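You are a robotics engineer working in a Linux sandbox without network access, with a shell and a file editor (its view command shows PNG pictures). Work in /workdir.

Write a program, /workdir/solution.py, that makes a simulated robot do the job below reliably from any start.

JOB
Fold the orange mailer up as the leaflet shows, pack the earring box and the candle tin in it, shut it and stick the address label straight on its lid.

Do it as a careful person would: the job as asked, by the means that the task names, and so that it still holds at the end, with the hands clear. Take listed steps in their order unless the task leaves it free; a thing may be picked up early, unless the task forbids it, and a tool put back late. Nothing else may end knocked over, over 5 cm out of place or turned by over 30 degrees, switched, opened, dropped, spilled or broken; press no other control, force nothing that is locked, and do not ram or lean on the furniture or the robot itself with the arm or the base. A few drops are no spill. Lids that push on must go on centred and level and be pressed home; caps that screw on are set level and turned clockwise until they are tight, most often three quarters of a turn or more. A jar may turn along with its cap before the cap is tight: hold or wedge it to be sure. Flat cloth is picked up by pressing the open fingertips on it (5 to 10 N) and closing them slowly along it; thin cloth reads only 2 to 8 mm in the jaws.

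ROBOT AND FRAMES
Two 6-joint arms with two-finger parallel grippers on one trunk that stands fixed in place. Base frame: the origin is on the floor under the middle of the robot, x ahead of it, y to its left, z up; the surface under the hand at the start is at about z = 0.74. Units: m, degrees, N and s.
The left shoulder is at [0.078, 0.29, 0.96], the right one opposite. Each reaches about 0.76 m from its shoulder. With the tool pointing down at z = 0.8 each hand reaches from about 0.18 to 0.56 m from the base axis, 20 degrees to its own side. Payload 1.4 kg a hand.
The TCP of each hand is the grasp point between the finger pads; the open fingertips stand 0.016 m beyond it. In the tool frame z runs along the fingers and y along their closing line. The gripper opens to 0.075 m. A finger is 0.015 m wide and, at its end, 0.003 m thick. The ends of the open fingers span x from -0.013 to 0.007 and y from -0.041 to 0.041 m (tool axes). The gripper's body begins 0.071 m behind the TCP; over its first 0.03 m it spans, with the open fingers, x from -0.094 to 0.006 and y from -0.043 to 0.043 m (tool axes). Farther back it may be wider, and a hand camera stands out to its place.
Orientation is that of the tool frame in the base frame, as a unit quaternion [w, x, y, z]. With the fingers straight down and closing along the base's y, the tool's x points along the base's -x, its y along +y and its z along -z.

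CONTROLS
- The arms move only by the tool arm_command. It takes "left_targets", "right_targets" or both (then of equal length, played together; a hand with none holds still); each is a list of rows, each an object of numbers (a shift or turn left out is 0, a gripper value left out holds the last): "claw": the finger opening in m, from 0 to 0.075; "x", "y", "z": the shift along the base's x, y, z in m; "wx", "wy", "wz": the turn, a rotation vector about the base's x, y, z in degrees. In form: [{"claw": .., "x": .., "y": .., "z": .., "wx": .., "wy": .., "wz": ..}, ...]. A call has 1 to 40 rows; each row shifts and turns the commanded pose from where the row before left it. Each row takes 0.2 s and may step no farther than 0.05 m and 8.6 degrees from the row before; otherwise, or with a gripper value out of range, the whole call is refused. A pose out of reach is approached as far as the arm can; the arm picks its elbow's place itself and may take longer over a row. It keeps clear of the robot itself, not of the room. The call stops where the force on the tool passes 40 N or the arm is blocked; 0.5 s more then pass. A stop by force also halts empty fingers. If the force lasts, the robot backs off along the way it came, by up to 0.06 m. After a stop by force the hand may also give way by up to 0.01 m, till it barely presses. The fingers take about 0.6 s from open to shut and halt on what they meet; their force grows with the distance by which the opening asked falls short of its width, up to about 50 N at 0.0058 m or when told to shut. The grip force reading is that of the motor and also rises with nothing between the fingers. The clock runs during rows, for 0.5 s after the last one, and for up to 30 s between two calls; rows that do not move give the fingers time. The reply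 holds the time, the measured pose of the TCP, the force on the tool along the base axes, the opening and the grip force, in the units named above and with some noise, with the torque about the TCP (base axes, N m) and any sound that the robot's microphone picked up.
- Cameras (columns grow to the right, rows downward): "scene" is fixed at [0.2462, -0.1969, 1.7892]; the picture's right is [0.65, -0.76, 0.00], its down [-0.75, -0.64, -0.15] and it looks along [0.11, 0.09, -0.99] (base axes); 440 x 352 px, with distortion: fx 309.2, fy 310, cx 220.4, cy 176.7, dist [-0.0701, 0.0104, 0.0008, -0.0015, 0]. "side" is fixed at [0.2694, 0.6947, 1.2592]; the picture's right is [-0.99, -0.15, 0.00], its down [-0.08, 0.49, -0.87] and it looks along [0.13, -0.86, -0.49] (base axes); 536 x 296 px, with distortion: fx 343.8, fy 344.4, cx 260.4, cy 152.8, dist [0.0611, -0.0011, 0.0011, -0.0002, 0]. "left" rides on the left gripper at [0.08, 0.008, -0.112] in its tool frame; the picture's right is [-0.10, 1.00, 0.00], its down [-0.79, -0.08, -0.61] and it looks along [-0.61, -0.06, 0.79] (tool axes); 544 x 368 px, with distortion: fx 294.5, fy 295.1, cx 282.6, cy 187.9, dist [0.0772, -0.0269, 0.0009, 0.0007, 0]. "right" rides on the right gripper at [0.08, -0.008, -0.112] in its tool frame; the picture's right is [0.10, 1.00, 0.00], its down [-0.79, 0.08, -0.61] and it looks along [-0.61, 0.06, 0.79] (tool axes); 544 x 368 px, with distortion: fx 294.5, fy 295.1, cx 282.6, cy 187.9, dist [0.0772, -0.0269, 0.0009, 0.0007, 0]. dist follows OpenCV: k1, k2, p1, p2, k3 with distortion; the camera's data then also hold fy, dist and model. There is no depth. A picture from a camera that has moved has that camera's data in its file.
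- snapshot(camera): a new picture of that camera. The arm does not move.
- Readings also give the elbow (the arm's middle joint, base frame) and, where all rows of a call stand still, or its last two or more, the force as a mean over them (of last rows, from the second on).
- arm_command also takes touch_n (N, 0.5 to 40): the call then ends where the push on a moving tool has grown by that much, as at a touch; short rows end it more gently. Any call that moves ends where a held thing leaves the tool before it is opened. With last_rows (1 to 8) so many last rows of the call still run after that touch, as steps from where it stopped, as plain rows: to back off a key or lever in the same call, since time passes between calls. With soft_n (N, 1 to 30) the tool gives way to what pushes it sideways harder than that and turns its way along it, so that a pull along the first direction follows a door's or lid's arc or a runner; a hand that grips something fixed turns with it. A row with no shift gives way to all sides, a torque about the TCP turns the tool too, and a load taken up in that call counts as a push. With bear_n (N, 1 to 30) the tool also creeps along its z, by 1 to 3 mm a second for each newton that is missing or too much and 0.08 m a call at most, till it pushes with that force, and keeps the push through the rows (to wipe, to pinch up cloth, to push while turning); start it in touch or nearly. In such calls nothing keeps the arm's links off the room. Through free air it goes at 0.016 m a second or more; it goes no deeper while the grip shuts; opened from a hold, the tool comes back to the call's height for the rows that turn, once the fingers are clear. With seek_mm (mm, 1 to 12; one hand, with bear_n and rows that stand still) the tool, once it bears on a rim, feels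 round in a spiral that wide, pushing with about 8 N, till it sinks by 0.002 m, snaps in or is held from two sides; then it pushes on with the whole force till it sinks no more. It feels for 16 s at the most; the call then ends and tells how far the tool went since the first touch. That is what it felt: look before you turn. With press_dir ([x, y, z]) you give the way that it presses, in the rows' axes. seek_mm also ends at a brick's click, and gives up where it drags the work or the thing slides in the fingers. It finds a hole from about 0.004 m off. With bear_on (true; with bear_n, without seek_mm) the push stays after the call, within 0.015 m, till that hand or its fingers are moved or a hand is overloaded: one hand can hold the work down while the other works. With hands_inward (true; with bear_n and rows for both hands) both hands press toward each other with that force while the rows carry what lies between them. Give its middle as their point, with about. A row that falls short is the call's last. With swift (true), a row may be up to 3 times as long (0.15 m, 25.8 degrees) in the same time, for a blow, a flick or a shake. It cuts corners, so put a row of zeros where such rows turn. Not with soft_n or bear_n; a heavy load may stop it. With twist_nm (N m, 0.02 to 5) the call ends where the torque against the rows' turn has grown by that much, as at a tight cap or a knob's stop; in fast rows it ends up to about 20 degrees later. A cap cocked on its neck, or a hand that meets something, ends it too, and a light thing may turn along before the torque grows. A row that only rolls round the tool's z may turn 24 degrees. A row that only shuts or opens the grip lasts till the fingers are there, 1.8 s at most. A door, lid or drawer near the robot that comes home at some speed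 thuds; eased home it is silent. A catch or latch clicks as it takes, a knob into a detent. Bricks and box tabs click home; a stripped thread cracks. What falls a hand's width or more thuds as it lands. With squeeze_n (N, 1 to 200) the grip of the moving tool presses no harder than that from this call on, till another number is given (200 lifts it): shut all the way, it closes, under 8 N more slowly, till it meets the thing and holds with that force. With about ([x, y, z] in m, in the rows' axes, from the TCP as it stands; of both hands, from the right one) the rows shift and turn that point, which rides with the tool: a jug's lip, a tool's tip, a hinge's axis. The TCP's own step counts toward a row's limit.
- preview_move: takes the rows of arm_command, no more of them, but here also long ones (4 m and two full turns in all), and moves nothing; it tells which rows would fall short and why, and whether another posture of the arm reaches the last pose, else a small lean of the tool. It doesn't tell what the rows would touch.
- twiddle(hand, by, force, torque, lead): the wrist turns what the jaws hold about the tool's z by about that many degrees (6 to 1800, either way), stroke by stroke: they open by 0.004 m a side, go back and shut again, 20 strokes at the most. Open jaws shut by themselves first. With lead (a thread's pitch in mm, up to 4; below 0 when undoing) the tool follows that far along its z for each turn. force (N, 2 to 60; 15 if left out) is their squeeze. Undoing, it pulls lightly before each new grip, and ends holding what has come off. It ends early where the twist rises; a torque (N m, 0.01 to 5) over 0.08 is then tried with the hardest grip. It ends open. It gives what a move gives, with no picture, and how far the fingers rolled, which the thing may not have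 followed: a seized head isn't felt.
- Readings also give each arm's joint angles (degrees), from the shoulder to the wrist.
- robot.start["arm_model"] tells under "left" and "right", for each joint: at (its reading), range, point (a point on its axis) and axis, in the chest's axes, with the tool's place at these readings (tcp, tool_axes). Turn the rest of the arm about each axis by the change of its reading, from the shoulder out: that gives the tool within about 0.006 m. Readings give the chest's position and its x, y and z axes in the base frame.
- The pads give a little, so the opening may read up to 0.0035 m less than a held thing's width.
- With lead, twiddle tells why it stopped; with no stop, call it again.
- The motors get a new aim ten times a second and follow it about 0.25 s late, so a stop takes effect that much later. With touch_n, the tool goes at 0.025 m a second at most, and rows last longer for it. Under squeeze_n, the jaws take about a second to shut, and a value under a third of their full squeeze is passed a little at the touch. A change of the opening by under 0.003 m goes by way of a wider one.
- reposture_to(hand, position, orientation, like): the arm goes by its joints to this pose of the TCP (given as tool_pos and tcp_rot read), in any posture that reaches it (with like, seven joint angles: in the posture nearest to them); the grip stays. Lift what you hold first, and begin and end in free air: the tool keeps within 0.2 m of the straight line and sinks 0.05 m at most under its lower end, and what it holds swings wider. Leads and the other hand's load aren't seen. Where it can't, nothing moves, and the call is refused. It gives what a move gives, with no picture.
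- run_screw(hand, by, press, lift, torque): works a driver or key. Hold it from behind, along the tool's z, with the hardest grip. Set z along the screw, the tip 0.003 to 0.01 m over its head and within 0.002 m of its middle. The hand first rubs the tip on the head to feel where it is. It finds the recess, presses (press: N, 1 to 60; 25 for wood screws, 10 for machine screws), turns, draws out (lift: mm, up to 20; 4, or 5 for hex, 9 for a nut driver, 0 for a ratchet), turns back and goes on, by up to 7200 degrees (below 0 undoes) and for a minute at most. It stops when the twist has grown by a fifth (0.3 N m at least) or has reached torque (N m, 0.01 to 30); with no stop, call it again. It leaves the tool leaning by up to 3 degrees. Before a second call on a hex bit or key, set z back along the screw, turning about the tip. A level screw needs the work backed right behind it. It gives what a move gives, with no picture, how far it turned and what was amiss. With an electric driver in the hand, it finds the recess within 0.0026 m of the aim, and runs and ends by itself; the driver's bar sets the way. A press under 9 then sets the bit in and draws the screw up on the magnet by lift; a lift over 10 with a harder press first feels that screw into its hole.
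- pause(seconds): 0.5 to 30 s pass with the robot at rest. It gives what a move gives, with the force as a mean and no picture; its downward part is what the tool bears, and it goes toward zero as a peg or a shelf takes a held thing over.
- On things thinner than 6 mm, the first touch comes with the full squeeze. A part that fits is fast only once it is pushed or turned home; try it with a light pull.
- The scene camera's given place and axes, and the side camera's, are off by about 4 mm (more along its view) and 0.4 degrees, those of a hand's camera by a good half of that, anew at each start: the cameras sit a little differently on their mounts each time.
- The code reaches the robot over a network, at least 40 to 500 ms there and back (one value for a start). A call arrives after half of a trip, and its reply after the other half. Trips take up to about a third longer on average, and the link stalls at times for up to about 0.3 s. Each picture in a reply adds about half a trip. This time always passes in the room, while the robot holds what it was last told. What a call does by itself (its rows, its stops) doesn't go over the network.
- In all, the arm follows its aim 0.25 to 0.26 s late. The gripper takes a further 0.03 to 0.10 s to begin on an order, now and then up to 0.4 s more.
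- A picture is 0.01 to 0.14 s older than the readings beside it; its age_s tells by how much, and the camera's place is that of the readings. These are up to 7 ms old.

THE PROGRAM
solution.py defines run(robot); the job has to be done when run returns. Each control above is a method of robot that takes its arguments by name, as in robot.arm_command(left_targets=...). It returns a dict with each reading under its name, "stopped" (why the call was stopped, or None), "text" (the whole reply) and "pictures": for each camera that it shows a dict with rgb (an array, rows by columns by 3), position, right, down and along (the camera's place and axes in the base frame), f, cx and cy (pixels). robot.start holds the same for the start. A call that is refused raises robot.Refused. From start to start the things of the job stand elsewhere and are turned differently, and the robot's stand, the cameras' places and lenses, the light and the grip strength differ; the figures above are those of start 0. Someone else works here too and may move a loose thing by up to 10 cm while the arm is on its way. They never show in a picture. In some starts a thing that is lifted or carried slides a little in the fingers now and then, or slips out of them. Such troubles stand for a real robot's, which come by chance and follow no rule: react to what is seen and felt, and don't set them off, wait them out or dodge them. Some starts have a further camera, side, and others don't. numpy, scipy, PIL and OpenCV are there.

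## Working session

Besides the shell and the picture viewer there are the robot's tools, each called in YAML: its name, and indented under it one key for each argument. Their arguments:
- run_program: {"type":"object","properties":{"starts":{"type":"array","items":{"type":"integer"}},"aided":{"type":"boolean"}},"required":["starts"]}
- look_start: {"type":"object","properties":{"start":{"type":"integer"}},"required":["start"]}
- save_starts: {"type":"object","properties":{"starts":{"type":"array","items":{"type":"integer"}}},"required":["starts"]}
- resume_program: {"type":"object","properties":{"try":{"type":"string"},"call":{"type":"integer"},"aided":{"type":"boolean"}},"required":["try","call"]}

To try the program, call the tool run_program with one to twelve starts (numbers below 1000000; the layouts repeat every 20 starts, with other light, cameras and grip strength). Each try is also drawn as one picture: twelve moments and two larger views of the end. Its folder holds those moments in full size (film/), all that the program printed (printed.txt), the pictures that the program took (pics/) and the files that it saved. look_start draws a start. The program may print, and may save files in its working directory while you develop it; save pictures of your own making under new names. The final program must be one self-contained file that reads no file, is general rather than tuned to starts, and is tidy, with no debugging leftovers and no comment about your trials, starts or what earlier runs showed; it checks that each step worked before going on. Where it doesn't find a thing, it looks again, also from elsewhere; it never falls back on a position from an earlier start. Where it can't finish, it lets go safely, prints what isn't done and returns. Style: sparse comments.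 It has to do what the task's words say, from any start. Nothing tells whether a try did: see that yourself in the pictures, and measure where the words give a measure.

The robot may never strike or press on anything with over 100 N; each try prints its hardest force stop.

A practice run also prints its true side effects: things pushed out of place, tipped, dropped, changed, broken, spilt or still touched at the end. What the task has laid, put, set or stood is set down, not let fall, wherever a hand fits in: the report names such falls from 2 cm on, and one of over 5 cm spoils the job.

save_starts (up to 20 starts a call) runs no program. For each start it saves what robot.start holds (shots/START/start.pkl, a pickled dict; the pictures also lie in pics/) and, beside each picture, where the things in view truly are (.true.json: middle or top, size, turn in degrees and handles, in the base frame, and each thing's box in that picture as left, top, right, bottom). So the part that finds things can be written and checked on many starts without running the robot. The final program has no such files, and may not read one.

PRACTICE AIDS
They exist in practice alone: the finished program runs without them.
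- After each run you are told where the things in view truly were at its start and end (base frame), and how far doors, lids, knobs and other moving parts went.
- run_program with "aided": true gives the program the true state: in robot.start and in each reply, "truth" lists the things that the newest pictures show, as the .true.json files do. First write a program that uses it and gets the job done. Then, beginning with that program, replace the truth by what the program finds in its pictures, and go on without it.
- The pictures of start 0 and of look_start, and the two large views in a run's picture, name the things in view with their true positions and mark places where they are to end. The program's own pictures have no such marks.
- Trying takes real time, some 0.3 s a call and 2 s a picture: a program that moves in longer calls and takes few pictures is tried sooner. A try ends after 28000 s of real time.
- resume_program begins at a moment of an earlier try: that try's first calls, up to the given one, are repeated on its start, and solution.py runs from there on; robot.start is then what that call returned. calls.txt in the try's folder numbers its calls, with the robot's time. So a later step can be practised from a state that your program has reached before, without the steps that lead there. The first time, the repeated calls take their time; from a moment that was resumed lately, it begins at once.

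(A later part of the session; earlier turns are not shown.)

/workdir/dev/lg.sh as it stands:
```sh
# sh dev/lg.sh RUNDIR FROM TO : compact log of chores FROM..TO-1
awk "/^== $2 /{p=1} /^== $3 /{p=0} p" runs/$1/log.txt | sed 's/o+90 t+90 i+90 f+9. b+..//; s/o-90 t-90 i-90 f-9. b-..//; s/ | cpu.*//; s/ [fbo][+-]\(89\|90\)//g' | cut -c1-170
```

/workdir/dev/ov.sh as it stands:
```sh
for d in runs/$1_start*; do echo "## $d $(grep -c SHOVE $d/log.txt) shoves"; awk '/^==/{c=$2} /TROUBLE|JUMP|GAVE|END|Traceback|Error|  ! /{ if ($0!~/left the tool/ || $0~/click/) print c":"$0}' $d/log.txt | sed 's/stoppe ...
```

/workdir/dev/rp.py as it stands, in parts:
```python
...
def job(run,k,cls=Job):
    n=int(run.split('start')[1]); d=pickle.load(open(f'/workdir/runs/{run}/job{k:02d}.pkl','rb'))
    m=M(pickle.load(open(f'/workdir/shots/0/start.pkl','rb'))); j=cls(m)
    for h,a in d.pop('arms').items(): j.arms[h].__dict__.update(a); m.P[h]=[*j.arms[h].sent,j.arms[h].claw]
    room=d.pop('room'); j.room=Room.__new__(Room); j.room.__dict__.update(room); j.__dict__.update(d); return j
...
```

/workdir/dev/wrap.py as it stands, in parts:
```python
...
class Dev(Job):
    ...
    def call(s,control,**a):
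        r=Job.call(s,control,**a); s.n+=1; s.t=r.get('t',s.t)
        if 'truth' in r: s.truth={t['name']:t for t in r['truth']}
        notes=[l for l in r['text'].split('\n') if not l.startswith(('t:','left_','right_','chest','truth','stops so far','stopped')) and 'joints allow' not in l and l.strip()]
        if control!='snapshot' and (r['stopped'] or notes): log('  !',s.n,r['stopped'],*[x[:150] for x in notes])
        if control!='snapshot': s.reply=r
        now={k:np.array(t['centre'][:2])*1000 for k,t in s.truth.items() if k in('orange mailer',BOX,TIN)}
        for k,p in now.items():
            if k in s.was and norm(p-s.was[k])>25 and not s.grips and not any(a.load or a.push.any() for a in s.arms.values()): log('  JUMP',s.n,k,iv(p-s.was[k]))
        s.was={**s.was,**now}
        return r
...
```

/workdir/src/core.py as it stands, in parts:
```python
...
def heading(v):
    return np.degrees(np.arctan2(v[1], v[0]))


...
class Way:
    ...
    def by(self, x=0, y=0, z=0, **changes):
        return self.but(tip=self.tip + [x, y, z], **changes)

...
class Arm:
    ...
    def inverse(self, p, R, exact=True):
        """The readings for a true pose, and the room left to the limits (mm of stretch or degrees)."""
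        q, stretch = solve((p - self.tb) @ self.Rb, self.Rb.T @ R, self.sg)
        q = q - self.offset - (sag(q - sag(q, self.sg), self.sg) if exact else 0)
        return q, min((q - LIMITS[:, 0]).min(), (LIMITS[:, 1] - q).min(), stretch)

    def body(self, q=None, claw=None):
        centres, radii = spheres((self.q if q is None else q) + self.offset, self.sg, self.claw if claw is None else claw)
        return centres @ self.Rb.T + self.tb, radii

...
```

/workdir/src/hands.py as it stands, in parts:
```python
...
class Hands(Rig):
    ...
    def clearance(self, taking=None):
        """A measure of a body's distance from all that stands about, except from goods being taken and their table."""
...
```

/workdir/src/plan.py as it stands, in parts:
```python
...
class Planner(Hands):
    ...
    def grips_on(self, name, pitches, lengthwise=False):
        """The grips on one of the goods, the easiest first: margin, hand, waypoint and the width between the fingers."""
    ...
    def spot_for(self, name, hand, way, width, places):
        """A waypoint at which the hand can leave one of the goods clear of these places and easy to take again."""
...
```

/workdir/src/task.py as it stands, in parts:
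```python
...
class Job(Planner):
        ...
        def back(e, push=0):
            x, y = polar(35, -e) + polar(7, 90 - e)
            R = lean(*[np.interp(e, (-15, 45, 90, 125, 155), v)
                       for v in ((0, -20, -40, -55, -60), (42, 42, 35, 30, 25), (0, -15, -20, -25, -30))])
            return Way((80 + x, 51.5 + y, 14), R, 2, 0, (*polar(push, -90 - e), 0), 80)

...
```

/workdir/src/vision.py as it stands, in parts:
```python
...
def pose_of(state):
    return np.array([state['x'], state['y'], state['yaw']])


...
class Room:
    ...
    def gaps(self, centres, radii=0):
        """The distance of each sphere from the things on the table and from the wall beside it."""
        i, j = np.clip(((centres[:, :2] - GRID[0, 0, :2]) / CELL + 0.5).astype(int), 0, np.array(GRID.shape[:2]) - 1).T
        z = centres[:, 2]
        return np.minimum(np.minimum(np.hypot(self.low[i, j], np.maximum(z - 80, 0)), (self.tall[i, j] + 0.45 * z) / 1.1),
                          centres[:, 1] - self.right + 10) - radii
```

```bash
cd /workdir; cat > /tmp/a.py <<'E'
import sys; sys.path.insert(0,'/workdir/dev')
import rp, numpy as np
from rp import *
j=rp.job('083_start69',11)
print(j.things, pose_of(j.state))
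j.things['candle tin']=np.array([683,29,-3.])
for pitch in (10,22,25,34,46):
    for m,h,w,wd in j.grips_on('candle tin',(pitch,))[:3]:
        a=j.arms[h]
        print(pitch,round(m,1),h,round(heading(w.R[:,1])),[ (round(a.inverse(x.p,x.R,False)[1],1),round(a.inverse(x.p,x.R)[1],1)) for x in (w,w.by(z=38),w.back(80))])
for m,h,w,wd in j.grips_on('candle tin',(10,22,34,46),True)[:8]:
    print(round(m,1),h,j.spot_for('candle tin',h,w,wd,np.zeros((0,3))))
E
OMP_NUM_THREADS=1 python /tmp/a.py
```

```text
{'candle tin': array([683.4,  28.7,  -4.9]), 'address label': array([ 634.5, -396. , -123.5])} [453.5  74.8 -80.9]
10 -291.7 left 60 [(np.float64(-141.5), np.float64(-141.5)), (np.float64(-145.2), np.float64(-145.2)), (np.float64(-138.0), np.float64(-138.0))]
10 -291.8 left 75 [(np.float64(-141.5), np.float64(-141.5)), (np.float64(-145.2), np.float64(-145.2)), (np.float64(-138.1), np.float64(-138.1))]
10 -292.5 left 45 [(np.float64(-141.6), np.float64(-141.6)), (np.float64(-145.3), np.float64(-145.3)), (np.float64(-139.0), np.float64(-139.0))]
22 -182.8 left 60 [(np.float64(-87.5), np.float64(-87.5)), (np.float64(-91.2), np.float64(-91.2)), (np.float64(-67.6), np.float64(-67.6))]
22 -183.4 left 75 [(np.float64(-87.8), np.float64(-87.8)), (np.float64(-91.4), np.float64(-91.4)), (np.float64(-68.0), np.float64(-68.0))]
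22 -190.5 left 45 [(np.float64(-91.1), np.float64(-91.1)), (np.float64(-94.7), np.float64(-94.7)), (np.float64(-73.4), np.float64(-73.4))]
25 -156.2 left 60 [(np.float64(-74.2), np.float64(-74.2)), (np.float64(-77.7), np.float64(-77.7)), (np.float64(-50.0), np.float64(-50.0))]
25 -157.0 left 75 [(np.float64(-74.6), np.float64(-74.6)), (np.float64(-78.1), np.float64(-78.1)), (np.float64(-50.6), np.float64(-50.6))]
25 -165.7 left 45 [(np.float64(-78.6), np.float64(-78.6)), (np.float64(-82.2), np.float64(-82.2)), (np.float64(-57.2), np.float64(-57.2))]
34 -100.7 left 60 [(np.float64(-35.4), np.float64(-35.4)), (np.float64(-38.2), np.float64(-38.2)), (np.float64(1.7), np.float64(1.7))]
34 -100.7 left 75 [(np.float64(-36.0), np.float64(-36.0)), (np.float64(-38.8), np.float64(-38.8)), (np.float64(0.9), np.float64(0.9))]
34 -101.3 left 45 [(np.float64(-42.4), np.float64(-42.4)), (np.float64(-45.2), np.float64(-45.2)), (np.float64(-9.3), np.float64(-9.3))]
46 -19.0 left 60 [(np.float64(11.6), np.float64(11.6)), (np.float64(10.6), np.float64(10.6)), (np.float64(62.2), np.float64(62.9))]
46 -21.9 left 75 [(np.float64(10.8), np.float64(10.8)), (np.float64(9.8), np.float64(9.8)), (np.float64(62.0), np.float64(62.7))]
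46 -102.5 left 45 [(np.float64(1.8), np.float64(1.8)), (np.float64(0.6), np.float64(0.6)), (np.float64(49.7), np.float64(49.7))]
-19.0 left (<core.Way object at 0x7ffa5d519cd0>, array([438. , 402. ,  15.1]))
-21.9 left (<core.Way object at 0x7ffa5d51a550>, array([438. , 402. ,  15.1]))
-100.7 left (<core.Way object at 0x7ffa4a437f50>, array([438. , 402. ,  15.1]))
-100.7 left (<core.Way object at 0x7ffa4a437950>, array([438. , 402. ,  15.1]))
-101.3 left (<core.Way object at 0x7ffa4a437d50>, array([438. , 402. ,  15.1]))
-101.3 left (<core.Way object at 0x7ffa4a437f50>, array([438. , 402. ,  15.1]))
-102.5 left (<core.Way object at 0x7ffa4a437950>, array([438. , 402. ,  15.1]))
-102.5 left (<core.Way object at 0x7ffa4a437d50>, array([438. , 402. ,  15.1]))
```

```bash
cd /workdir && grep -E "SEEK|^==|JUMP|TROUBLE" runs/083_start69/log.txt | head -30; echo; grep -E "SEEK|^==|JUMP|TROUBLE" runs/083_start109/log.txt | head -24; cat > /tmp/a.py <<'E'
import sys; sys.path.insert(0,'/workdir/dev')
import rp, numpy as np
from rp import *
j=rp.job('083_start69',11)
for pitch in (42,46,50,55):
    for m,h,w,wd in j.grips_on('candle tin',(pitch,))[:3]:
        a=j.arms[h]
        out=[]
        for x in (w,w.by(z=38),w.back(80)):
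            q,room=a.inverse(x.p,x.R,False); b=a.body(q,x.claw)
            g=j.room.gaps(b[0])-b[1]; k=g.argmin()
            out.append((round(room),round(j.clearance('candle tin')(b)),int(k),round(g[k]),b[0][k].round(), round((b[0][:,2]-b[1])[22:].min())))
        print(pitch,round(m,1),h,round(heading(w.R[:,1])),out)
E
OMP_NUM_THREADS=1 python /tmp/a.py; ls runs/083_start69/
```

```text
== 0 finding the things call 0 t 0 cpu 0
  SEEK 52 earring box (604 143 65) (601 150 8 -114 0)
  SEEK 52 candle tin (683 29 -5) (680 36 8 120 0)
  SEEK 52 address label (634 -396 -124) (633 -391 75 -123 0)
== 1 raising the back wall call 52 t 75 cpu 6
== 2 creasing the back wall call 99 t 164 cpu 9
== 3 the front wall call 113 t 213 cpu 11
== 4 the right ears call 128 t 244 cpu 13
== 5 the left ears call 170 t 324 cpu 17
== 6 the right side wall call 195 t 381 cpu 20
== 7 the left side wall call 250 t 489 cpu 25
== 8 locking the right side wall call 304 t 594 cpu 29
== 9 locking the left side wall call 317 t 617 cpu 30
== 10 packing the earring box call 331 t 645 cpu 31
  SEEK 356 earring box (454 45 8) (453 53 11 9 0)
== 11 packing the candle tin call 356 t 685 cpu 32
  TROUBLE 356 the left hand cannot reach [654.  46.  78.]
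  SEEK 362 candle tin (683 29 -3) (680 36 8 120 0)
  TROUBLE 362 the left hand cannot reach [654.  46.  78.]
  SEEK 368 candle tin (683 29 -5) (680 36 8 120 0)
  TROUBLE 368 the left hand cannot reach [654.  46.  78.]
  SEEK 374 candle tin (683 29 -5) (680 36 8 120 0)
  TROUBLE 374 the left hand cannot reach [654.  46.  78.]
  SEEK 380 candle tin (683 29 -5) (680 36 8 120 0)
  TROUBLE 380 the left hand cannot reach [654.  46.  78.]
  SEEK 386 candle tin (683 29 -5) (680 36 8 120 0)
  TROUBLE 386 the candle tin could not be packed

== 0 finding the things call 0 t 0 cpu 1
  SEEK 52 earring box (598 143 66) (601 150 8 -114 0)
  SEEK 52 candle tin (677 29 -7) (680 36 8 120 0)
  SEEK 52 address label (628 -396 -123) (633 -391 75 -123 0)
== 1 raising the back wall call 52 t 76 cpu 5
== 2 creasing the back wall call 109 t 171 cpu 10
== 3 the front wall call 123 t 220 cpu 11
== 4 the right ears call 138 t 250 cpu 14
== 5 the left ears call 203 t 372 cpu 20
== 6 the right side wall call 243 t 445 cpu 24
== 7 the left side wall call 293 t 538 cpu 30
== 8 locking the right side wall call 346 t 634 cpu 34
== 9 locking the left side wall call 359 t 658 cpu 35
== 10 packing the earring box call 372 t 682 cpu 36
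  SEEK 397 earring box (435 45 9) (435 51 11 10 0)
== 11 packing the candle tin call 397 t 722 cpu 37
  TROUBLE 406 a move was stopped: stopped in row 2 (left hand): the held thing left the tool; the commanded pose is now the measured one
  SEEK 413 candle tin (681 30 1) (684 33 8 98 0)
  TROUBLE 423 a move through free air was stopped: stopped in row 1 (left hand): the held thing left the tool; the commanded pose is now the measured one
  SEEK 430 candle tin (676 35 10) (678 37 8 104 0)
  SEEK 470 candle tin (428 107 4) (428 112 11 160 0)
== 12 the tuck flap call 470 t 843 cpu 42
== 13 the right lid wing call 498 t 900 cpu 44
== 14 the left lid wing call 549 t 989 cpu 48
42 -101.5 left 60 [(-4, -18, 0, 104, array([697.,  64.,   7.]), 22), (-6, 10, 0, 120, array([696.,  65.,  45.]), 60), (45, -25, 0, 168, array([654.,  89.,  67.]), 82)]
42 -101.5 left 75 [(-4, -23, 0, 113, array([687.,  68.,   7.]), 22), (-6, -12, 0, 128, array([686.,  69.,  45.]), 60), (44, -9, 0, 181, array([640.,  80.,  67.]), 82)]
42 -102.1 left 45 [(-13, -22, 0, 103, array([697.,  61.,   7.]), 22), (-15, 8, 0, 119, array([695.,  62.,  44.]), 59), (30, 15, 0, 151, array([671.,  95.,  67.]), 82)]
46 -19.0 left 60 [(11, -22, 0, 98, array([701.,  63.,   7.]), 11), (10, 10, 0, 114, array([701.,  63.,  45.]), 49), (62, -22, 0, 169, array([651.,  91.,  63.]), 67)]
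46 -22.1 left 75 [(10, -25, 0, 110, array([691.,  66.,   7.]), 11), (9, -9, 0, 125, array([691.,  66.,  45.]), 49), (62, -23, 0, 183, array([636.,  81.,  63.]), 67)]
46 -102.5 left 45 [(1, -24, 0, 92, array([709.,  57.,   7.]), 11), (0, 3, 0, 107, array([709.,  57.,  45.]), 49), (49, 11, 0, 153, array([668.,  98.,  63.]), 67)]
50 -15.8 left 45 [(14, -18, 0, 92, array([709.,  57.,   7.]), 0), (14, 7, 0, 107, array([709.,  57.,  45.]), 38), (61, 7, 0, 154, array([665., 101.,  58.]), 51)]
50 -28.4 left 60 [(25, -31, 0, 101, array([700.,  63.,   7.]), 0), (25, 1, 0, 116, array([700.,  63.,  45.]), 38), (64, -17, 0, 170, array([647.,  93.,  58.]), 51)]
50 -30.4 left 90 [(12, -32, 11, 113, array([681.,  -9.,   7.]), 0), (12, -23, 11, 129, array([681.,  -9.,  45.]), 38), (60, -30, 11, 189, array([620.,  -9.,  58.]), 51)]
55 7.6 right 135 [(9, 14, 11, 89, array([709.,   0.,   7.]), -15), (10, 34, 11, 104, array([709.,   0.,  45.]), 23), (59, 27, 11, 146, array([662., -46.,  53.]), 31)]
55 -5.0 right 120 [(17, 0, 11, 97, array([700.,  -5.,   7.]), -15), (18, 1, 11, 112, array([700.,  -5.,  45.]), 23), (61, -1, 11, 162, array([644., -38.,  53.]), 31)]
55 -11.2 left 30 [(6, -12, 0, 86, array([715.,  50.,   7.]), -15), (6, 5, 0, 102, array([715.,  50.,  45.]), 23), (49, 29, 42, 116, array([568., 229.,  56.]), 31)]
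calls.txt
film
film.png
job01.pkl
job02.pkl
job03.pkl
job04.pkl
job05.pkl
job06.pkl
job07.pkl
job08.pkl
job09.pkl
job10.pkl
job11.pkl
log.txt
look070.pkl
look072.pkl
look080.pkl
look082.pkl
look086.pkl
look099.pkl
look101.pkl
look103.pkl
look113.pkl
look116.pkl
look128.pkl
look132.pkl
look144.pkl
look146.pkl
look153.pkl
look170.pkl
look173.pkl
look178.pkl
look195.pkl
look198.pkl
look210.pkl
look212.pkl
look217.pkl
look228.pkl
look250.pkl
look253.pkl
look265.pkl
look268.pkl
look275.pkl
look286.pkl
look304.pkl
look307.pkl
look317.pkl
look320.pkl
look331.pkl
look355.pkl
look361.pkl
look367.pkl
look373.pkl
look379.pkl
look385.pkl
pics
printed.txt
solution.py
```

```bash
cd /workdir && cat src/vision.py
```

```text
from card import *

# ---------------------------------------------------------------- pictures


class View:
    """A picture, the camera's place and axes (right, down, along), and how far these may be off."""

    def __init__(self, picture, p, R, bodies, slack):
        self.p, self.R, self.slack = p, R, np.repeat(slack, 3)
        self.f = np.array([picture['f'], picture.get('fy', picture['f'])])
        self.c = np.array([picture['cx'], picture['cy']])
        self.dist = np.asarray(picture.get('dist', np.zeros(5)), float)
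        self.rgb = picture['rgb'].astype(np.float32)
        soft = cv2.GaussianBlur(self.rgb, (0, 0), 0.6)
        self.orange = (soft[..., 0] - soft[..., 2]) / (soft.sum(2) + 20)
        self.light = np.log(soft[..., 0] + 12)
        self.open = np.ones(self.orange.shape, np.uint8)
        for centres, radii in bodies:
            depth = (centres - p) @ R[:, 2]
            for uv, r, z in zip(self.project(centres), radii, depth):
                if z > r + 5:
                    cv2.circle(self.open, tuple(uv.round().astype(int).tolist()), int(self.f[0] * (r + 3) / z + 2), 0, -1)
        self.vote = np.clip((self.orange - 0.27) / 0.06, -1, 1)
        self.vote[(self.open == 0) & (self.vote < 0)] = 0

    def project(self, points):
        d = (points - self.p) @ self.R
        xy = d[..., :2] / np.maximum(d[..., 2:], 15)
        x, y = np.clip(xy[..., 0], -1.2, 1.2), np.clip(xy[..., 1], -1.2, 1.2)
        k1, k2, p1, p2, k3 = self.dist
        r2 = np.minimum(x * x + y * y, 1.5)
        skew = np.stack([2 * p1 * x * y + p2 * (r2 + 2 * x * x), p1 * (r2 + 2 * y * y) + 2 * p2 * x * y], -1)
        return (xy * (1 + r2 * (k1 + r2 * (k2 + r2 * k3)))[..., None] + skew) * self.f + self.c

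    def at(self, image, uv, outside=np.nan):
        flat = uv.reshape(-1, 2).astype(np.float32)
        return map_coordinates(image, flat.T[::-1], np.float32, order=1, cval=outside).reshape(uv.shape[:-1])

    def cover(self, frames):
        """The pixels that the panels cover."""
        mask = np.zeros(self.orange.shape, np.uint8)
        for name, (R, t) in frames.items():
            corners = SLABS[name] @ R.T + t
            if ((corners - self.p) @ self.R[:, 2]).max() > 15:
                hull = cv2.convexHull((self.project(corners) * 8).astype(np.int32))
                cv2.fillConvexPoly(mask, hull, 1, shift=3)
        return mask

    def shift(self, step):
        self.p, self.R = self.p + step[:3], turn(step[3:]) @ self.R


# ---------------------------------------------------------------- fitting the mailer to pictures

def _rim():
    """Points along the panels' edges: panel, place, outward direction, and whether the card is cut there."""
    rows = []
    for k, (_, _, _, outline) in enumerate(PANELS.values()):
        for a, b in zip(outline, np.roll(outline, -1, 0)):
            count = int((norm(b - a) - 1) / 4)
            for t in (np.arange(count) + 0.5) / max(count, 1):
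                p, out = a + t * (b - a), np.cross(b - a, [0, 0, 1]) / norm(b - a)
                rows.append((k, p, out, owner(p + 1.2 * out) < 0))
    return [np.array(column) for column in zip(*rows)]


def _owners():
    chart = np.full((1200, 1200), -1, np.int32)
    for k, (_, _, _, outline) in enumerate(PANELS.values()):
        cv2.fillPoly(chart, [(outline[:, :2] * 2 + 600).round().astype(np.int32)], k)
    return chart


def owner(points):
    """The number of the panel at these places of the flat blank, or -1."""
    ij = np.clip(points * 2 + 600.5, 0, 1199).astype(int)
    return OWNERS[ij[..., 1], ij[..., 0]]


OWNERS = _owners()
SLABS = {n: np.vstack([p[3] + [0, 0, CARD / 2], p[3] - [0, 0, CARD / 2]]) for n, p in PANELS.items()}
RIM_PANEL, RIM, RIM_OUT, RIM_CUT = _rim()


def tipped(angle):
    """The base's frame when it is tipped up about the back crease."""
    R, crease = rx(-angle), PANELS['back'][1]
    return R, crease - R @ crease


def pose_of(state):
    return np.array([state['x'], state['y'], state['yaw']])


def posed(state, pose):
    return dict(state, x=pose[0], y=pose[1], yaw=pose[2])


def shape(state):
    """The panels' frames in the world. The mailer rests on its base, or with on_back on its back wall."""
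    R, t = place(pose_of(state))
    if state.get('on_back'):
        Rb, tb = tipped(state['back'])
        R, t = R @ Rb, t + R @ tb
    return fold(state, R, t)


def rim_of(frames):
    R = np.array([f[0] for f in frames.values()])[RIM_PANEL]
    t = np.array([f[1] for f in frames.values()])[RIM_PANEL]
    return np.einsum('nij,nj->ni', R, RIM) + t, np.einsum('nij,nj->ni', R, RIM_OUT), R[:, :, 2]


def hidden(view, frames, points, panels):
    """Which of these points of these panels lie behind another panel."""
    behind = np.zeros(len(points), bool)
    for k, (R, t) in enumerate(frames.values()):
        eye, local = (view.p - t) @ R, (points - t) @ R
        share = (CARD / 2 - eye[2]) / (local[:, 2] - eye[2] + 1e-9)
        near = (share > 0) & ((1 - share) * norm(local - eye) > 2) & (panels != k)
        behind |= near & (owner(eye + share[:, None] * (local - eye)) == k)
    return behind


def edges(view, frames, reach):
    """Seeks the mailer's outline and its dark cut edges within reach (mm) of where the model has them.

    Returns the rim points found, their places, the picture's normals there and the distance along these in pixels,
    which of them are outline, and which rim points were sought.
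    """
    mid, out, face = rim_of(frames)
    ray = mid - view.p
    depth = ray @ view.R[:, 2]
    scale = view.f[0] / np.maximum(depth, 15)
    face = face * -np.sign((out * ray).sum(1) * (face * ray).sum(1))[:, None]
    corner = mid + face * CARD / 2
    uv = view.project(corner)
    along = view.project(corner + np.cross(out, face)) - uv
    length = norm(along) + 1e-9
    along /= length[:, None]
    normal = along[:, ::-1] * [1, -1]
    normal *= np.sign(((view.project(corner + out + face) - uv) * normal).sum(1))[:, None]
    band = ((uv - view.project(mid)) * normal).sum(1)
    cover = view.cover(frames)
    usable = (depth > 60) & (length > 0.3 * scale) & (view.at(view.open, uv, 0) > 0.9)
    outline = usable & (view.at(cover, uv + 2.2 * normal) + view.at(cover, uv + 5 * normal) < 0.3)
    line = usable & ~outline & RIM_CUT & ((out * ray).sum(1) < 0) & (band > 0.6)
    line[line] = ~hidden(view, frames, mid[line], RIM_PANEL[line])
    sought = np.flatnonzero(outline | line)
    if not len(sought):
        return sought, mid[sought], normal[sought], depth[sought], outline[sought], sought
    outline, normal, along, band = outline[sought], normal[sought], along[sought], band[sought]
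    points = np.where(outline[:, None], corner[sought], mid[sought])
    far = np.clip(reach * scale[sought], 2.5, 45)
    s = np.arange(-np.ceil(far.max()) - 1, np.ceil(far.max()) + 1.1, 0.5)
    track = view.project(points)[:, None] + normal[:, None] * s[:, None]
    score = np.zeros(track.shape[:2], np.float32)
    o, n = track[outline], normal[outline, None]
    inner, outer = view.at(view.orange, o - 1.2 * n), view.at(view.orange, o + 1.2 * n)
    score[outline] = (inner - outer) / 0.09 * (inner > 0.24) * (outer < 0.3) * (view.at(view.open, o + 2 * n, 0) > 0.9)
    o, wide = track[~outline], (normal * (band[:, None] + 1.8))[~outline, None]
    step = (along * np.maximum(band, 0.8)[:, None])[~outline, None]
    dark = sum(view.at(view.light, o + k * step) for k in (-2, -1, 0, 1, 2)) / 5
    sides = np.minimum(view.at(view.light, o - wide), view.at(view.light, o + wide))
    score[~outline] = (sides - dark) / 0.12 * (view.at(view.open, o, 0) > 0.9)
    score = np.nan_to_num(score)
    pull = np.minimum(score, 1.5 + 0.3 * score) * (1 - 0.4 * (s / far[:, None]) ** 2) * (np.abs(s) <= far[:, None])
    best = np.clip(pull.argmax(1), 2, len(s) - 3)
    rows = np.arange(len(best))
    peak = np.maximum(score[rows[:, None], best[:, None] + np.arange(-2, 3)] - 0.5 * score[rows, best, None], 0)
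    miss = s[best] + 0.5 * peak @ np.arange(-2, 3) / (peak.sum(1) + 1e-9)
    # against the table the blue channel places the outline without the bias of a colour ratio
    around = np.arange(-2, 2.1, 0.5)
    blue = np.diff(view.at(view.rgb[..., 2], view.project(points)[:, None] + normal[:, None] * (miss[:, None] + around)[..., None]))
    blue = np.maximum(np.nan_to_num(blue), 0)
    miss += np.where(outline & (blue.sum(1) > 30), blue ** 2 @ (around[1:] - 0.25) / ((blue ** 2).sum(1) + 1e-9), 0)
    found = pull[rows, best] > 0.9
    return sought[found], points[found], normal[found], miss[found], outline[found], sought


def fit(views, state, slack, reaches=(10, 6, 4, 2.5, 2), prior=None):
    """Adjusts the state's entries named in slack, and the cameras, to the edges. Returns the state and the evidence."""
    state, prior, names = dict(state), prior or state, list(slack)
    count = len(names)
    stiff = 1 / np.concatenate([[slack[n] for n in names]] + [np.r_[v.slack, 0.4] for v in views]) ** 2
    total = np.r_[[state[n] - prior[n] for n in names], np.zeros(7 * len(views))]
    for reach in reaches:
        frames = shape(state)
        mid = rim_of(frames)[0]
        motion = np.array([(rim_of(shape({**state, n: state[n] + 0.01}))[0] - mid) * 100 for n in names]).reshape(count, len(mid), 3)
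        blocks, misses, pixels, seen, asked = [], [], [], [], []
        for k, view in enumerate(views):
            which, points, normal, miss, outline, sought = edges(view, frames, reach)
            d = (points - view.p) @ view.R
            g = np.c_[normal, -(normal * d[:, :2]).sum(1) / d[:, 2]] * view.f[0] / d[:, 2:] @ view.R.T
            J = np.zeros((len(which), len(total)))
            J[:, :count] = np.einsum('kni,ni->nk', motion[:, which], g)
            J[:, count + 7 * k:count + 7 * k + 7] = np.c_[-g, -np.radians(np.cross(points - view.p, g)), outline]
            blocks.append(J)
            misses.append(miss - outline * total[count + 7 * k + 6])
            pixels.append(view.f[0] / d[:, 2])
            seen.append(which)
            asked.append(sought)
        J, miss, pixels = np.vstack(blocks), np.concatenate(misses), np.concatenate(pixels)
        noise = np.hypot(0.4, 0.5 * pixels)
        step = np.zeros(len(total))
        for share in (0.6, 0.4, 0.25, 0.25):
            rest = miss - J @ step
            trust = 1 / (1 + (rest / np.maximum(1.2 * noise, share * reach * pixels)) ** 2) ** 2 / (2.5 * noise) ** 2
            information = J.T * trust @ J
            step = np.linalg.solve(information + np.diag(stiff), J.T * trust @ miss - stiff * total)
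        total += step
        for n, change in zip(names, step):
            state[n] += change
        for k, view in enumerate(views):
            view.shift(step[count + 7 * k:count + 7 * k + 6])
    good = np.concatenate(seen)[np.abs(miss - J @ step) < 2.5 * noise]
    spread = np.sqrt(np.diag(np.linalg.inv(information + np.diag(stiff))))
    tally = lambda which: dict(zip(NAMES, np.bincount(RIM_PANEL[which], minlength=len(NAMES))))
    return state, dict(found=tally(good), sought=tally(np.concatenate(asked)), spread=dict(zip(names, spread)),
                       information=information, total=total)


def match(views, state):
    """How well the mailer in this state covers the orange of the pictures, in square mm."""
    frames = shape(state)
    middle = frames['base'][1] + [0, 0, 40]
    return sum((norm(middle - v.p) / v.f[0]) ** 2 * v.vote[v.cover(frames) > 0].sum() for v in views)


# ---------------------------------------------------------------- calibration

ERROR_MEAN = np.array([0] * 10 + [-0.8, 0, -0.5, -0.5, 1.8, 0, 0, 0])
ERROR_SPREAD = np.array([0.3, 0.35, 0.2, 2.6, 1.8, 2.2, 10, 4, 2, 0.12, 0.6, 0.4, 0.8, 0.8, 2.3, 0.13, 0.15, 0.12])


def camera_of(picture):
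    u, _, v = np.linalg.svd(np.c_[picture['right'], picture['down'], picture['along']])
    return 1000 * np.array(picture['position']) - TABLE, u @ v


def joints_of(arm, picture):
    """The arm's readings when it took this picture."""
    p, R = camera_of(picture)
    R = R @ arm.lens[1].T
    return solve(p - R @ arm.lens[0], R, arm.sg)[0]


def calibrate(arms, sights, pose):
    """Finds the arms' errors from camera poses fitted to the blank at this pose. Returns its better pose and the misfit."""
    def misfit(x):
        for arm, error in zip(arms, x[3:].reshape(2, -1)):
            arm.correct(ERROR_MEAN + error * ERROR_SPREAD)
        R, t = place(pose + x[:3] * [9, 9, 0.5])
        R = R @ rz(-pose[2])
        rest = [x]
        for arm, q, drag, view, weight in sights:
            p, Rc = arm.camera(q, drag)
            rest.append(weight @ np.r_[p - R @ (view.p - place(pose)[1]) - t, unturn(Rc @ (R @ view.R).T)])
        return np.concatenate(rest)

    start = np.concatenate([np.zeros(3)] + [(a.error - ERROR_MEAN) / ERROR_SPREAD for a in arms])
    x = least_squares(misfit, start, loss='soft_l1', f_scale=2.5, ftol=1e-3, max_nfev=12).x
    return pose + x[:3] * [9, 9, 0.5], np.sqrt(np.mean(misfit(x)[len(x):] ** 2))


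def weight_of(evidence):
    """The weight of a fitted camera pose, allowing for the arm's play."""
    doubt = np.linalg.inv(evidence['information'] + np.diag([1e-4] * 6 + [6]))[:6, :6]
    return np.linalg.cholesky(np.linalg.inv(0.5 * doubt + np.diag([0.35] * 3 + [0.06] * 3) ** 2)).T


# ---------------------------------------------------------------- the table and the things on it

CELL = 3.0
GRID = np.stack(np.meshgrid(np.arange(60, 1000, CELL), np.arange(-750, 750, CELL), [0], indexing='ij'), -1)[:, :, 0]
BOX, TIN, LABEL = 'earring box', 'candle tin', 'address label'
GOODS = (BOX, TIN)
GOODS_HEIGHT, LABEL_HEIGHT = 17, 75
FACING_ROBOT = range(-170, -9, 8)
PRINTER = np.array([0, 45, 0]), np.array([120, 140])


def disc(radius):
    return cv2.getStructuringElement(cv2.MORPH_ELLIPSE, (2 * int(radius) + 1,) * 2)


def ring(low, high):
    r = norm(GRID[:25, :25] - GRID[12, 12])
    kernel = ((r >= low) & (r <= high)).astype(np.float32)
    return kernel / kernel.sum()


def block(x, y, *heights):
    return np.array([(i * x / 2, j * y / 2, z) for z in heights for i, j in ((-1, -1), (1, -1), (1, 1), (-1, 1))])


def within(p, x, y):
    return (np.abs(p[..., 0]) <= x / 2) & (np.abs(p[..., 1]) <= y / 2)


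def scan(view, cue, z, pattern, size, yaws, allowed=True):
    """The pose at which the cue, seen from above at height z, best follows the pattern (+1 high, -1 low)."""
    half = int(size / CELL)
    top = np.pad(view.at(cue, view.project(GRID + [0, 0, z]), 0), half)
    local = GRID[:2 * half + 1, :2 * half + 1] - GRID[half, half]
    best = -np.inf, None
    for yaw in yaws:
        kernel = pattern(local @ rz(yaw)).astype(np.float32)
        kernel /= np.where(kernel > 0, (kernel > 0).sum(), (kernel < 0).sum())
        score = np.where(allowed, cv2.matchTemplate(top, kernel, cv2.TM_CCORR), -9)
        i, j = np.unravel_index(score.argmax(), score.shape)
        best = max(best, (score[i, j], (*GRID[i, j, :2], yaw)))
    return np.array(best[1]), best[0]


def hug(view, cue, corners, pose, plane=(EYE, np.zeros(3))):
    """Shifts and turns a convex thing until the cue drops most across its outline. Returns the pose and that drop.

    A fourth entry of the pose adds so many percent to the thing's distance from the camera.
    """
    def drop(pose, depth):
        R, t = place(pose)
        points = (corners @ R.T + t) @ plane[0].T + plane[1]
        points += sum(pose[3:]) / 100 * (points.mean(0) - view.p)
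        hull = cv2.convexHull(view.project(points).astype(np.float32))[:, 0]
        side = np.roll(hull, -1, 0) - hull
        length = norm(side) + 1e-6
        out = side[:, ::-1] * [1, -1] / length[:, None] * max(0.8, depth * view.f[0] / norm(points[0] - view.p))
        rim = hull + side * np.linspace(0.08, 0.92, 9)[:, None, None]
        step = np.tanh(view.at(cue, rim - out) - view.at(cue, rim + out)) * view.at(view.open, rim, 0)
        return np.nan_to_num(step).mean(0) @ length / length.sum()

    moves = np.diag([1, 1, 1.5, 1][:len(pose)])
    for depth, step in ((4, 3), (2, 1.2), (1, 0.5), (0.7, 0.2)):
        for _ in range(12):
            tries = pose + step * np.r_[0 * moves[:1], moves, -moves]
            scores = [drop(p, depth) for p in tries]
            if max(scores) < scores[0] + 1e-5:
                break
            pose = tries[np.argmax(scores)]
    return pose, drop(pose, 2)


def find_mailer(view, state, yaws):
    """The state moved to where the picture shows the mailer's silhouette, or None."""
    R, t = place(pose_of(state))
    local = GRID[:201, :201] - GRID[100, 100]
    chart = hidden(view, shape(state), local.reshape(-1, 3) @ R.T + t - [0, 0, 2], -1).reshape(201, 201).astype(np.uint8)
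    chart = 2.0 * chart - cv2.dilate(chart, disc(4))
    pattern = lambda p: chart[tuple(np.clip(p[..., :2] / CELL + 100.5, 0, 200).astype(int).transpose(2, 0, 1))]
    pose, score = scan(view, view.vote, 0, pattern, 285, yaws)
    return posed(state, pose) if score > 0.5 else None


def purple(view):
    r, g, b = cv2.GaussianBlur(view.rgb, (0, 0), 0.6).transpose(2, 0, 1)
    return cv2.morphologyEx(np.clip((b - g) / (r + g + b + 20) / 0.1, 0, 1.5), cv2.MORPH_CLOSE, disc(1))


def shows_goods(view, state):
    """Whether the earring box can be seen inside the mailer."""
    R, t = place(pose_of(state))
    floor = np.array(list(product(range(-70, 71, 4), range(-48, 49, 4), [GOODS_HEIGHT]))) @ R.T + t
    return (view.at(purple(view) * view.open, view.project(floor), 0) > 0.7).sum() > 25


def find(view, name, allowed=True):
    """Pose of a thing on the table and how sure that is (over 1 for a clear sight), or None."""
    r, g, b = cv2.GaussianBlur(view.rgb, (0, 0), 0.6).transpose(2, 0, 1)
    z = LABEL_HEIGHT if name == LABEL else GOODS_HEIGHT
    allowed = allowed & (cv2.erode(view.at(view.open, view.project(GRID + [0, 0, z]), 0), disc(4)) > 0.5)
    white = np.percentile(r[view.open > 0], 85)
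    if name == BOX:
        cue = purple(view)
        pose, score = scan(view, cue * view.open, z - 7, lambda p: 2.0 * within(p, 56, 40) - within(p, 80, 64), 52,
                           range(0, 180, 15), allowed)
        pose, drop = max((hug(view, cue, block(56, 40, 0, z), pose + (*shift, spin))
                          for shift in ((0, 0), (7, 0), (-7, 0), (0, 7), (0, -7)) for spin in (0, 90)), key=second)
        sure = min(score / 0.7, drop / 0.55)
    elif name == TIN:
        mean = lambda cue, low, high: cv2.filter2D(view.at(cue, view.project(GRID + [0, 0, z]), np.median(cue)), -1,
                                                   ring(low, high))
        red = (r - b) / white
        # a bright orange picture on a dark disc with a paler rim
        score = np.min([(mean(red, 0, 10) - mean(red, 17, 22)) / 0.16, (mean(view.light, 0, 10) - mean(view.light, 17, 21)) / 0.3,
                        (mean(view.light, 27, 33) - mean(view.light, 17, 21)) / 0.3], 0) * allowed
        pose = GRID[np.unravel_index(score.argmax(), score.shape)]
        pose, drop = hug(view, -view.light / 0.35, np.c_[polar(22.3, np.arange(0, 360, 20)).T, np.full(18, z)], pose)
        sure = min(score.max(), drop / 0.3)
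    else:
        cue = np.tanh((view.light - np.log(0.62 * white + 12)) / 0.25) * view.open
        pose, score = scan(view, cue, z, lambda p: 1.0 * within(p - [0, 10, 0], 54, 54) - (
            within(p - [0, 30, 0], 88, 84) & ~within(p, 62, 82)), 90, FACING_ROBOT, allowed)
        pose, drop = hug(view, view.light / 0.5, block(56, 76, z), pose)
        sure = min(score / 1.3, drop / 0.5)
    return (pose, sure) if sure > 0.6 else None


def bare_table(view, card):
    """The cells of the grid that the picture shows, and those of them that are bare table or under the card."""
    uv = view.project(GRID)
    tone = cv2.GaussianBlur(np.log(view.rgb + 20), (0, 0), 0.7)
    slope = np.hypot(*[cv2.Sobel(tone, -1, dx, 1 - dx) / 8 for dx in (0, 1)]).max(2)
    light, tint = view.at(view.rgb.sum(2), uv, 0), view.at(view.orange, uv, 1)
    seen = cv2.erode(view.at(view.open, uv, 0), disc(2)) > 0.9
    plain = seen & (view.at(slope, uv, 1) < 0.045)
    middle = plain & ~card & within(GRID - [470, 0, 0], 240, 800)
    if middle.sum() < 300:
        return card, card
    bright, glare = np.percentile(light[middle], 75), view.at(view.rgb[..., 0], uv, 0) > 247
    middle &= light > 0.7 * bright
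    usual = np.median(tint[middle & ~glare if (middle & ~glare).sum() > 200 else middle])
    plain &= (light > 0.33 * bright) & ((np.abs(tint - usual) < 0.055) | glare & (tint < usual))
    _, parts, sizes, _ = cv2.connectedComponentsWithStats((~plain).astype(np.uint8))
    return seen, plain | (sizes[parts, cv2.CC_STAT_AREA] < 25) | card


class Room:
    """What stands still: the table's front and right edges, low things on it, and boards that lean back."""

    def __init__(self, fixed, others, state, things):
        x, y = GRID[:, 0, 0], GRID[0, :, 1]
        local = lambda pose: (GRID - place(pose)[1]) @ rz(pose[2])
        card = cv2.dilate((owner(local(pose_of(state))) >= 0).astype(np.uint8), disc(5)) > 0
        seen, bare = np.zeros((2, *card.shape), bool)
        for views in (fixed, others):
            unknown = ~seen
            for view in views:
                shown, free = bare_table(view, card)
                seen, bare = seen | shown, bare | free & unknown
        bare[x < 170] = False
        for name in set(GOODS) & set(things):
            bare |= norm(local(things[name])) < 48
        parts = cv2.connectedComponents(cv2.morphologyEx(bare.astype(np.uint8), cv2.MORPH_OPEN, disc(4)), connectivity=4)[1]
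        self.bare = cv2.dilate((parts == np.bincount(parts[parts > 0]).argmax()).astype(np.uint8), disc(1)) > 0
        self.front = self.edge(self.bare[:, np.abs(y) < 420], x, 420)
        self.right = self.edge(self.bare[x < 800].T, y, things[LABEL][1] - 80 if LABEL in things else -350)
        taken = seen & ~self.bare & (GRID[..., 0] > self.front + 30) & (GRID[..., 1] > self.right + 30)
        taken &= (GRID[..., 0] < 840) & (GRID[..., 1] < 640)
        low, tall = np.zeros((2, *card.shape), np.uint8)
        if LABEL in things:
            printer = local(things[LABEL]) - PRINTER[0]
            taken &= ~within(printer, *(PRINTER[1] + 90))
            low[within(printer, *PRINTER[1])] = 1
        for outline in cv2.findContours(taken.astype(np.uint8), cv2.RETR_EXTERNAL, cv2.CHAIN_APPROX_SIMPLE)[0]:
            hull = cv2.convexHull(outline)
            if cv2.contourArea(hull) * CELL ** 2 > 2500:
                kind = tall if x[outline[:, 0, 1].max()] > 830 else low
                cv2.drawContours(kind, [hull if np.ptp(hull[:, 0], axis=0).max() * CELL < 520 else outline], 0, 1, -1)
        tall = cv2.dilate(tall, np.ones((1, 25), np.uint8))
        tall[x > 830] = 1
        away = lambda mask: np.minimum(cv2.distanceTransform(mask, cv2.DIST_L2, 5) * CELL, 999)
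        self.low, self.tall = away(1 - low), away(1 - tall) - away(tall)

    @staticmethod
    def edge(bare, places, latest):
        """Where most columns first show table."""
        starts = places[bare.argmax(0)[bare.any(0)]]
        starts = np.r_[starts[starts < latest], latest]
        return np.median(starts[np.abs(starts - max(starts, key=lambda v: (np.abs(starts - v) < 7).sum())) < 7])

    def gaps(self, centres, radii=0):
        """The distance of each sphere from the things on the table and from the wall beside it."""
        i, j = np.clip(((centres[:, :2] - GRID[0, 0, :2]) / CELL + 0.5).astype(int), 0, np.array(GRID.shape[:2]) - 1).T
        z = centres[:, 2]
        return np.minimum(np.minimum(np.hypot(self.low[i, j], np.maximum(z - 80, 0)), (self.tall[i, j] + 0.45 * z) / 1.1),
                          centres[:, 1] - self.right + 10) - radii
```

```bash
cd /workdir && sh dev/lg.sh 083_start109 11 12 | head -50; sh dev/ov.sh 083 | head -80
```

```text
== 11 packing the candle tin call 397 t 722 cpu 37
    403 l(74 218 24) e(1 -0 -2) F(-4 -6 1) o72.2 | (-4 1 0) 
    404 l(87 233 5) e(-0 1 1) F(-4 -5 1) o72.2 | (-4 1 0) 
    405 l(87 233 5) e(1 2 0) F(-3 -4 2) o45.9 | (-4 1 0) 
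  ! 406 stopped in row 2 (left hand): the held thing left the tool; the commanded pose is now the measured one
    406 l(87 233 43) e(-0 -0 -7) F(-1 -2 0) o22.1 | (-4 1 0) 
  TROUBLE 406 a move was stopped: stopped in row 2 (left hand): the held thing left the tool; the commanded pose is now the measured one
  SEEK 413 candle tin (681 30 1) (684 33 8 98 0)
    419 l(77 220 24) e(2 1 2) F(-1 -1 0) o71.9 | (-4 1 0) 
    420 l(90 235 5) e(2 2 6) F(-4 -8 2) o71.9 | (-4 1 0) 
    421 l(90 235 5) e(3 1 6) F(-2 -3 1) o45.7 | (-4 1 0) 
    422 l(90 235 43) e(2 -0 3) F(4 7 -1) o38.2 | (-4 1 0) 
  ! 423 stopped in row 1 (left hand): the held thing left the tool; the commanded pose is now the measured one
  TROUBLE 423 a move through free air was stopped: stopped in row 1 (left hand): the held thing left the tool; the commanded pose is now the measured one
  SEEK 430 candle tin (676 35 10) (678 37 8 104 0)
    436 l(68 218 24) e(-3 0 -2) F(-2 -3 0) o71.7 | (-4 1 0) 
    437 l(84 230 5) e(-2 1 -0) F(-3 -6 1) o71.7 | (-4 1 0) 
    438 l(84 230 5) e(-2 2 0) F(-0 1 2) o45.6 | (-4 1 0) 
    439 l(84 230 43) e(-6 -4 -19)r(-2 1 0) F(1 3 -3) o45.6 | (-4 1 0) 
    443 l(-320 61 25) e(-1 -1 -1) F(0 -0 0) o45.6 | (-4 1 0) 
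    444 l(-320 61 5) e(-1 -0 0) F(-0 -1 2) o45.6 | (-4 1 0) 
    445 l(-320 61 5) e(-2 -0 0) F(1 -2 2) o54.5 | (-4 1 0) 
    446 l(-317 33 88) e(-2 2 5) F(-1 2 -2) o54.6 | (-4 1 0) 
  AT 446 (433 76 -80) s -1 leeway 18
    452 l(-319 51 30) e(-1 1 -1) F(-1 -1 1) o71.9 | (-4 1 0) 
    453 l(-320 63 5) e(-1 -1 -2) F(1 -2 1) o71.9 | (-4 1 0) 
    454 l(-320 63 5) e(-0 1 -1) F(0 -1 0) o45.7 | (-4 1 0) 
    455 l(-320 63 43) e(-0 -1 -1) F(-1 0 -2) o45.7 | (-4 1 0) 
    457 l(-30 1 68) e(-2 -4 -5) F(-1 -2 1) o45.7 | (-4 1 0) 
    460 l(-30 1 28) e(-0 -1 2) F(-1 -2 0) o45.7 | (-4 6 0) 
    461 l(-30 1 8) e(-1 -2 -1) F(1 -1 1) o45.7 | (-4 6 0) 
    462 l(-30 1 8) e(-0 -2 -1) F(-1 -1 0) o54.7 | (-7 4 -1) 
    463 l(-30 -17 99) e(-0 -2 4) F(-1 -2 -1) o54.7 | (-7 5 -1) 
  LOOK 469 l r (436 80 -81)  F89 B87 L4   | true (-4 2 -0) L3 t+94 t-94 i-85
  SEEK 470 candle tin (428 107 4) (428 112 11 160 0)
## runs/083_start109 8 shoves
6:  ! 281 heard: click
7:  ! 334 heard: click
20:END 697 1282.1
## runs/083_start121 9 shoves
6:  ! 303 heard: click
7:  ! 342 heard: click
20:END 681 1168.7
## runs/083_start139 8 shoves
6:  ! 264 heard: click
7:  ! 317 heard: click
20:END 647 1177.4
## runs/083_start30 6 shoves
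6:  ! 235 heard: click
7:  ! 287 heard: click
20:END 610 1233.8
## runs/083_start58 5 shoves
6:  ! 223 heard: click
7:  ! 276 heard: click
20:END 603 1032.8
## runs/083_start69 4 shoves
6:  ! 239 heard: click
7:  ! 292 heard: click
11:  TROUBLE 356 the left hand cannot reach [654.  46.  78.]
11:  TROUBLE 362 the left hand cannot reach [654.  46.  78.]
11:  TROUBLE 368 the left hand cannot reach [654.  46.  78.]
11:  TROUBLE 374 the left hand cannot reach [654.  46.  78.]
11:  TROUBLE 380 the left hand cannot reach [654.  46.  78.]
11:  TROUBLE 386 the candle tin could not be packed
11:GAVE UP packing the candle tin
## runs/083_start84 8 shoves
6:  ! 266 heard: click
7:  ! 302 heard: click
20:END 691 1379.1
## runs/083_start85 6 shoves
6:  ! 229 heard: click
7:  ! 295 heard: click
20:END 642 1184.9
## runs/083_start94 6 shoves
6:  ! 219 heard: click
7:  ! 261 heard: click
11:  JUMP 326 candle tin (-3 -72)
11:  TROUBLE 330 the candle tin is not between the fingers
20:END 620 1075.8
## runs/083_start96 14 shoves
0:  ! 1 head pan, tilt: [2.4, 60.3]
0:  ! 4 head pan, tilt: [2.4, 60.3]
0:  ! 5 head pan, tilt: [2.4, 60.3]
0:  ! 7 head pan, tilt: [2.4, 60.3]
0:  ! 8 head pan, tilt: [2.4, 60.3]
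0:  ! 10 head pan, tilt: [2.4, 60.3]
0:  ! 11 head pan, tilt: [2.4, 60.3]
0:  ! 13 head pan, tilt: [2.4, 60.3]
0:  ! 14 head pan, tilt: [2.4, 60.3]
0:  ! 16 head pan, tilt: [2.4, 60.3]
0:  ! 17 head pan, tilt: [2.4, 60.3]
0:  ! 19 head pan, tilt: [2.4, 60.3]
0:  ! 20 head pan, tilt: [2.4, 60.3]
0:  ! 23 head pan, tilt: [2.4, 60.3]
0:  ! 24 head pan, tilt: [2.4, 60.3]
0:  ! 25 head pan, tilt: [2.4, 60.3]
0:  ! 27 head pan, tilt: [2.4, 60.3]
0:  ! 28 head pan, tilt: [2.4, 60.3]
0:  ! 30 head pan, tilt: [2.4, 60.3]
0:  ! 31 head pan, tilt: [2.4, 60.3]
0:  ! 33 head pan, tilt: [2.4, 60.3]
0:  ! 34 head pan, tilt: [2.4, 60.3]
0:  ! 36 head pan, tilt: [2.4, 60.3]
0:  ! 37 head pan, tilt: [2.4, 60.3]
0:  ! 39 head pan, tilt: [2.4, 60.3]
0:  ! 40 head pan, tilt: [2.4, 60.3]
0:  ! 43 head pan, tilt: [2.4, 60.3]
0:  ! 45 head pan, tilt: [2.4, 60.3]
0:  ! 46 head pan, tilt: [2.4, 60.3]
1:  ! 50 head pan, tilt: [2.4, 60.3]
1:  ! 51 head pan, tilt: [2.4, 60.3]
1:  ! 53 head pan, tilt: [2.4, 60.3]
1:  ! 54 head pan, tilt: [2.4, 60.3]
1:  ! 55 head pan, tilt: [2.4, 60.3]
1:  ! 56 head pan, tilt: [2.4, 60.3]
```

```bash
cd /workdir && sed -i "s/if (\$0!~\/left the tool\/ || \$0~\/click\/)/sub(\/head pan, tilt: .[-0-9., ]*.\/,\"\"); if (\$0~\/TROUBLE\/ || \$0!~\/left the tool\/ \&\& \$0!~\/^  ! [0-9]+ None *\$\/ \&\& \$0!~\/click\/)/" dev/ov.sh; cat dev/ov.sh; sh dev/ov.sh 083 | tail -32; sed -i "s/'stops so far','stopped'/'stops so far','stopped','head pan'/" dev/wrap.py
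```

```text
for d in runs/$1_start*; do echo "## $d $(grep -c SHOVE $d/log.txt) shoves"; awk '/^==/{c=$2} /TROUBLE|JUMP|GAVE|END|Traceback|Error|  ! /{ sub(/head pan, tilt: .[-0-9., ]*./,""); if ($0~/TROUBLE/ || $0!~/left the tool/ && $0!~/^  ! [0-9]+ None *$/ && $0!~/click/) print c":"$0}' $d/log.txt | sed 's/stopped in row.*left the tool.*one//; s/ (the readings.*//; s/approached as far as the arm can//; s/None //' | cut -c1-130; grep -h "^label" $d/printed.txt; done
## runs/083_start139 8 shoves
20:END 647 1177.4
## runs/083_start30 6 shoves
20:END 610 1233.8
## runs/083_start58 5 shoves
20:END 603 1032.8
## runs/083_start69 4 shoves
11:  TROUBLE 356 the left hand cannot reach [654.  46.  78.]
11:  TROUBLE 362 the left hand cannot reach [654.  46.  78.]
11:  TROUBLE 368 the left hand cannot reach [654.  46.  78.]
11:  TROUBLE 374 the left hand cannot reach [654.  46.  78.]
11:  TROUBLE 380 the left hand cannot reach [654.  46.  78.]
11:  TROUBLE 386 the candle tin could not be packed
11:GAVE UP packing the candle tin
## runs/083_start84 8 shoves
20:END 691 1379.1
## runs/083_start85 6 shoves
20:END 642 1184.9
## runs/083_start94 6 shoves
11:  JUMP 326 candle tin (-3 -72)
11:  TROUBLE 330 the candle tin is not between the fingers
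20:END 620 1075.8
## runs/083_start96 14 shoves
1:  TROUBLE 76 a hand has met something on its way
1:  ! 81 stopped in row 5 (left hand): the arm was blocked; the commanded pose is now the measured one 
1:  TROUBLE 81 a move through free air was stopped: stopped in row 5 (left hand): the arm was blocked; the commanded pose is now t
1:  ! 83 stopped in row 9 (left hand): the arm was blocked; the commanded pose is now the measured one 
1:  TROUBLE 83 a move through free air was stopped: stopped in row 9 (left hand): the arm was blocked; the commanded pose is now t
1:  ! 105 stopped in row 8 (left hand): the arm was blocked; the commanded pose is now the measured one 
1:  TROUBLE 105 a move through free air was stopped: stopped in row 8 (left hand): the arm was blocked; the commanded pose is now 
3:  JUMP 208 orange mailer (-22 -16)
20:END 785 1489.1
```

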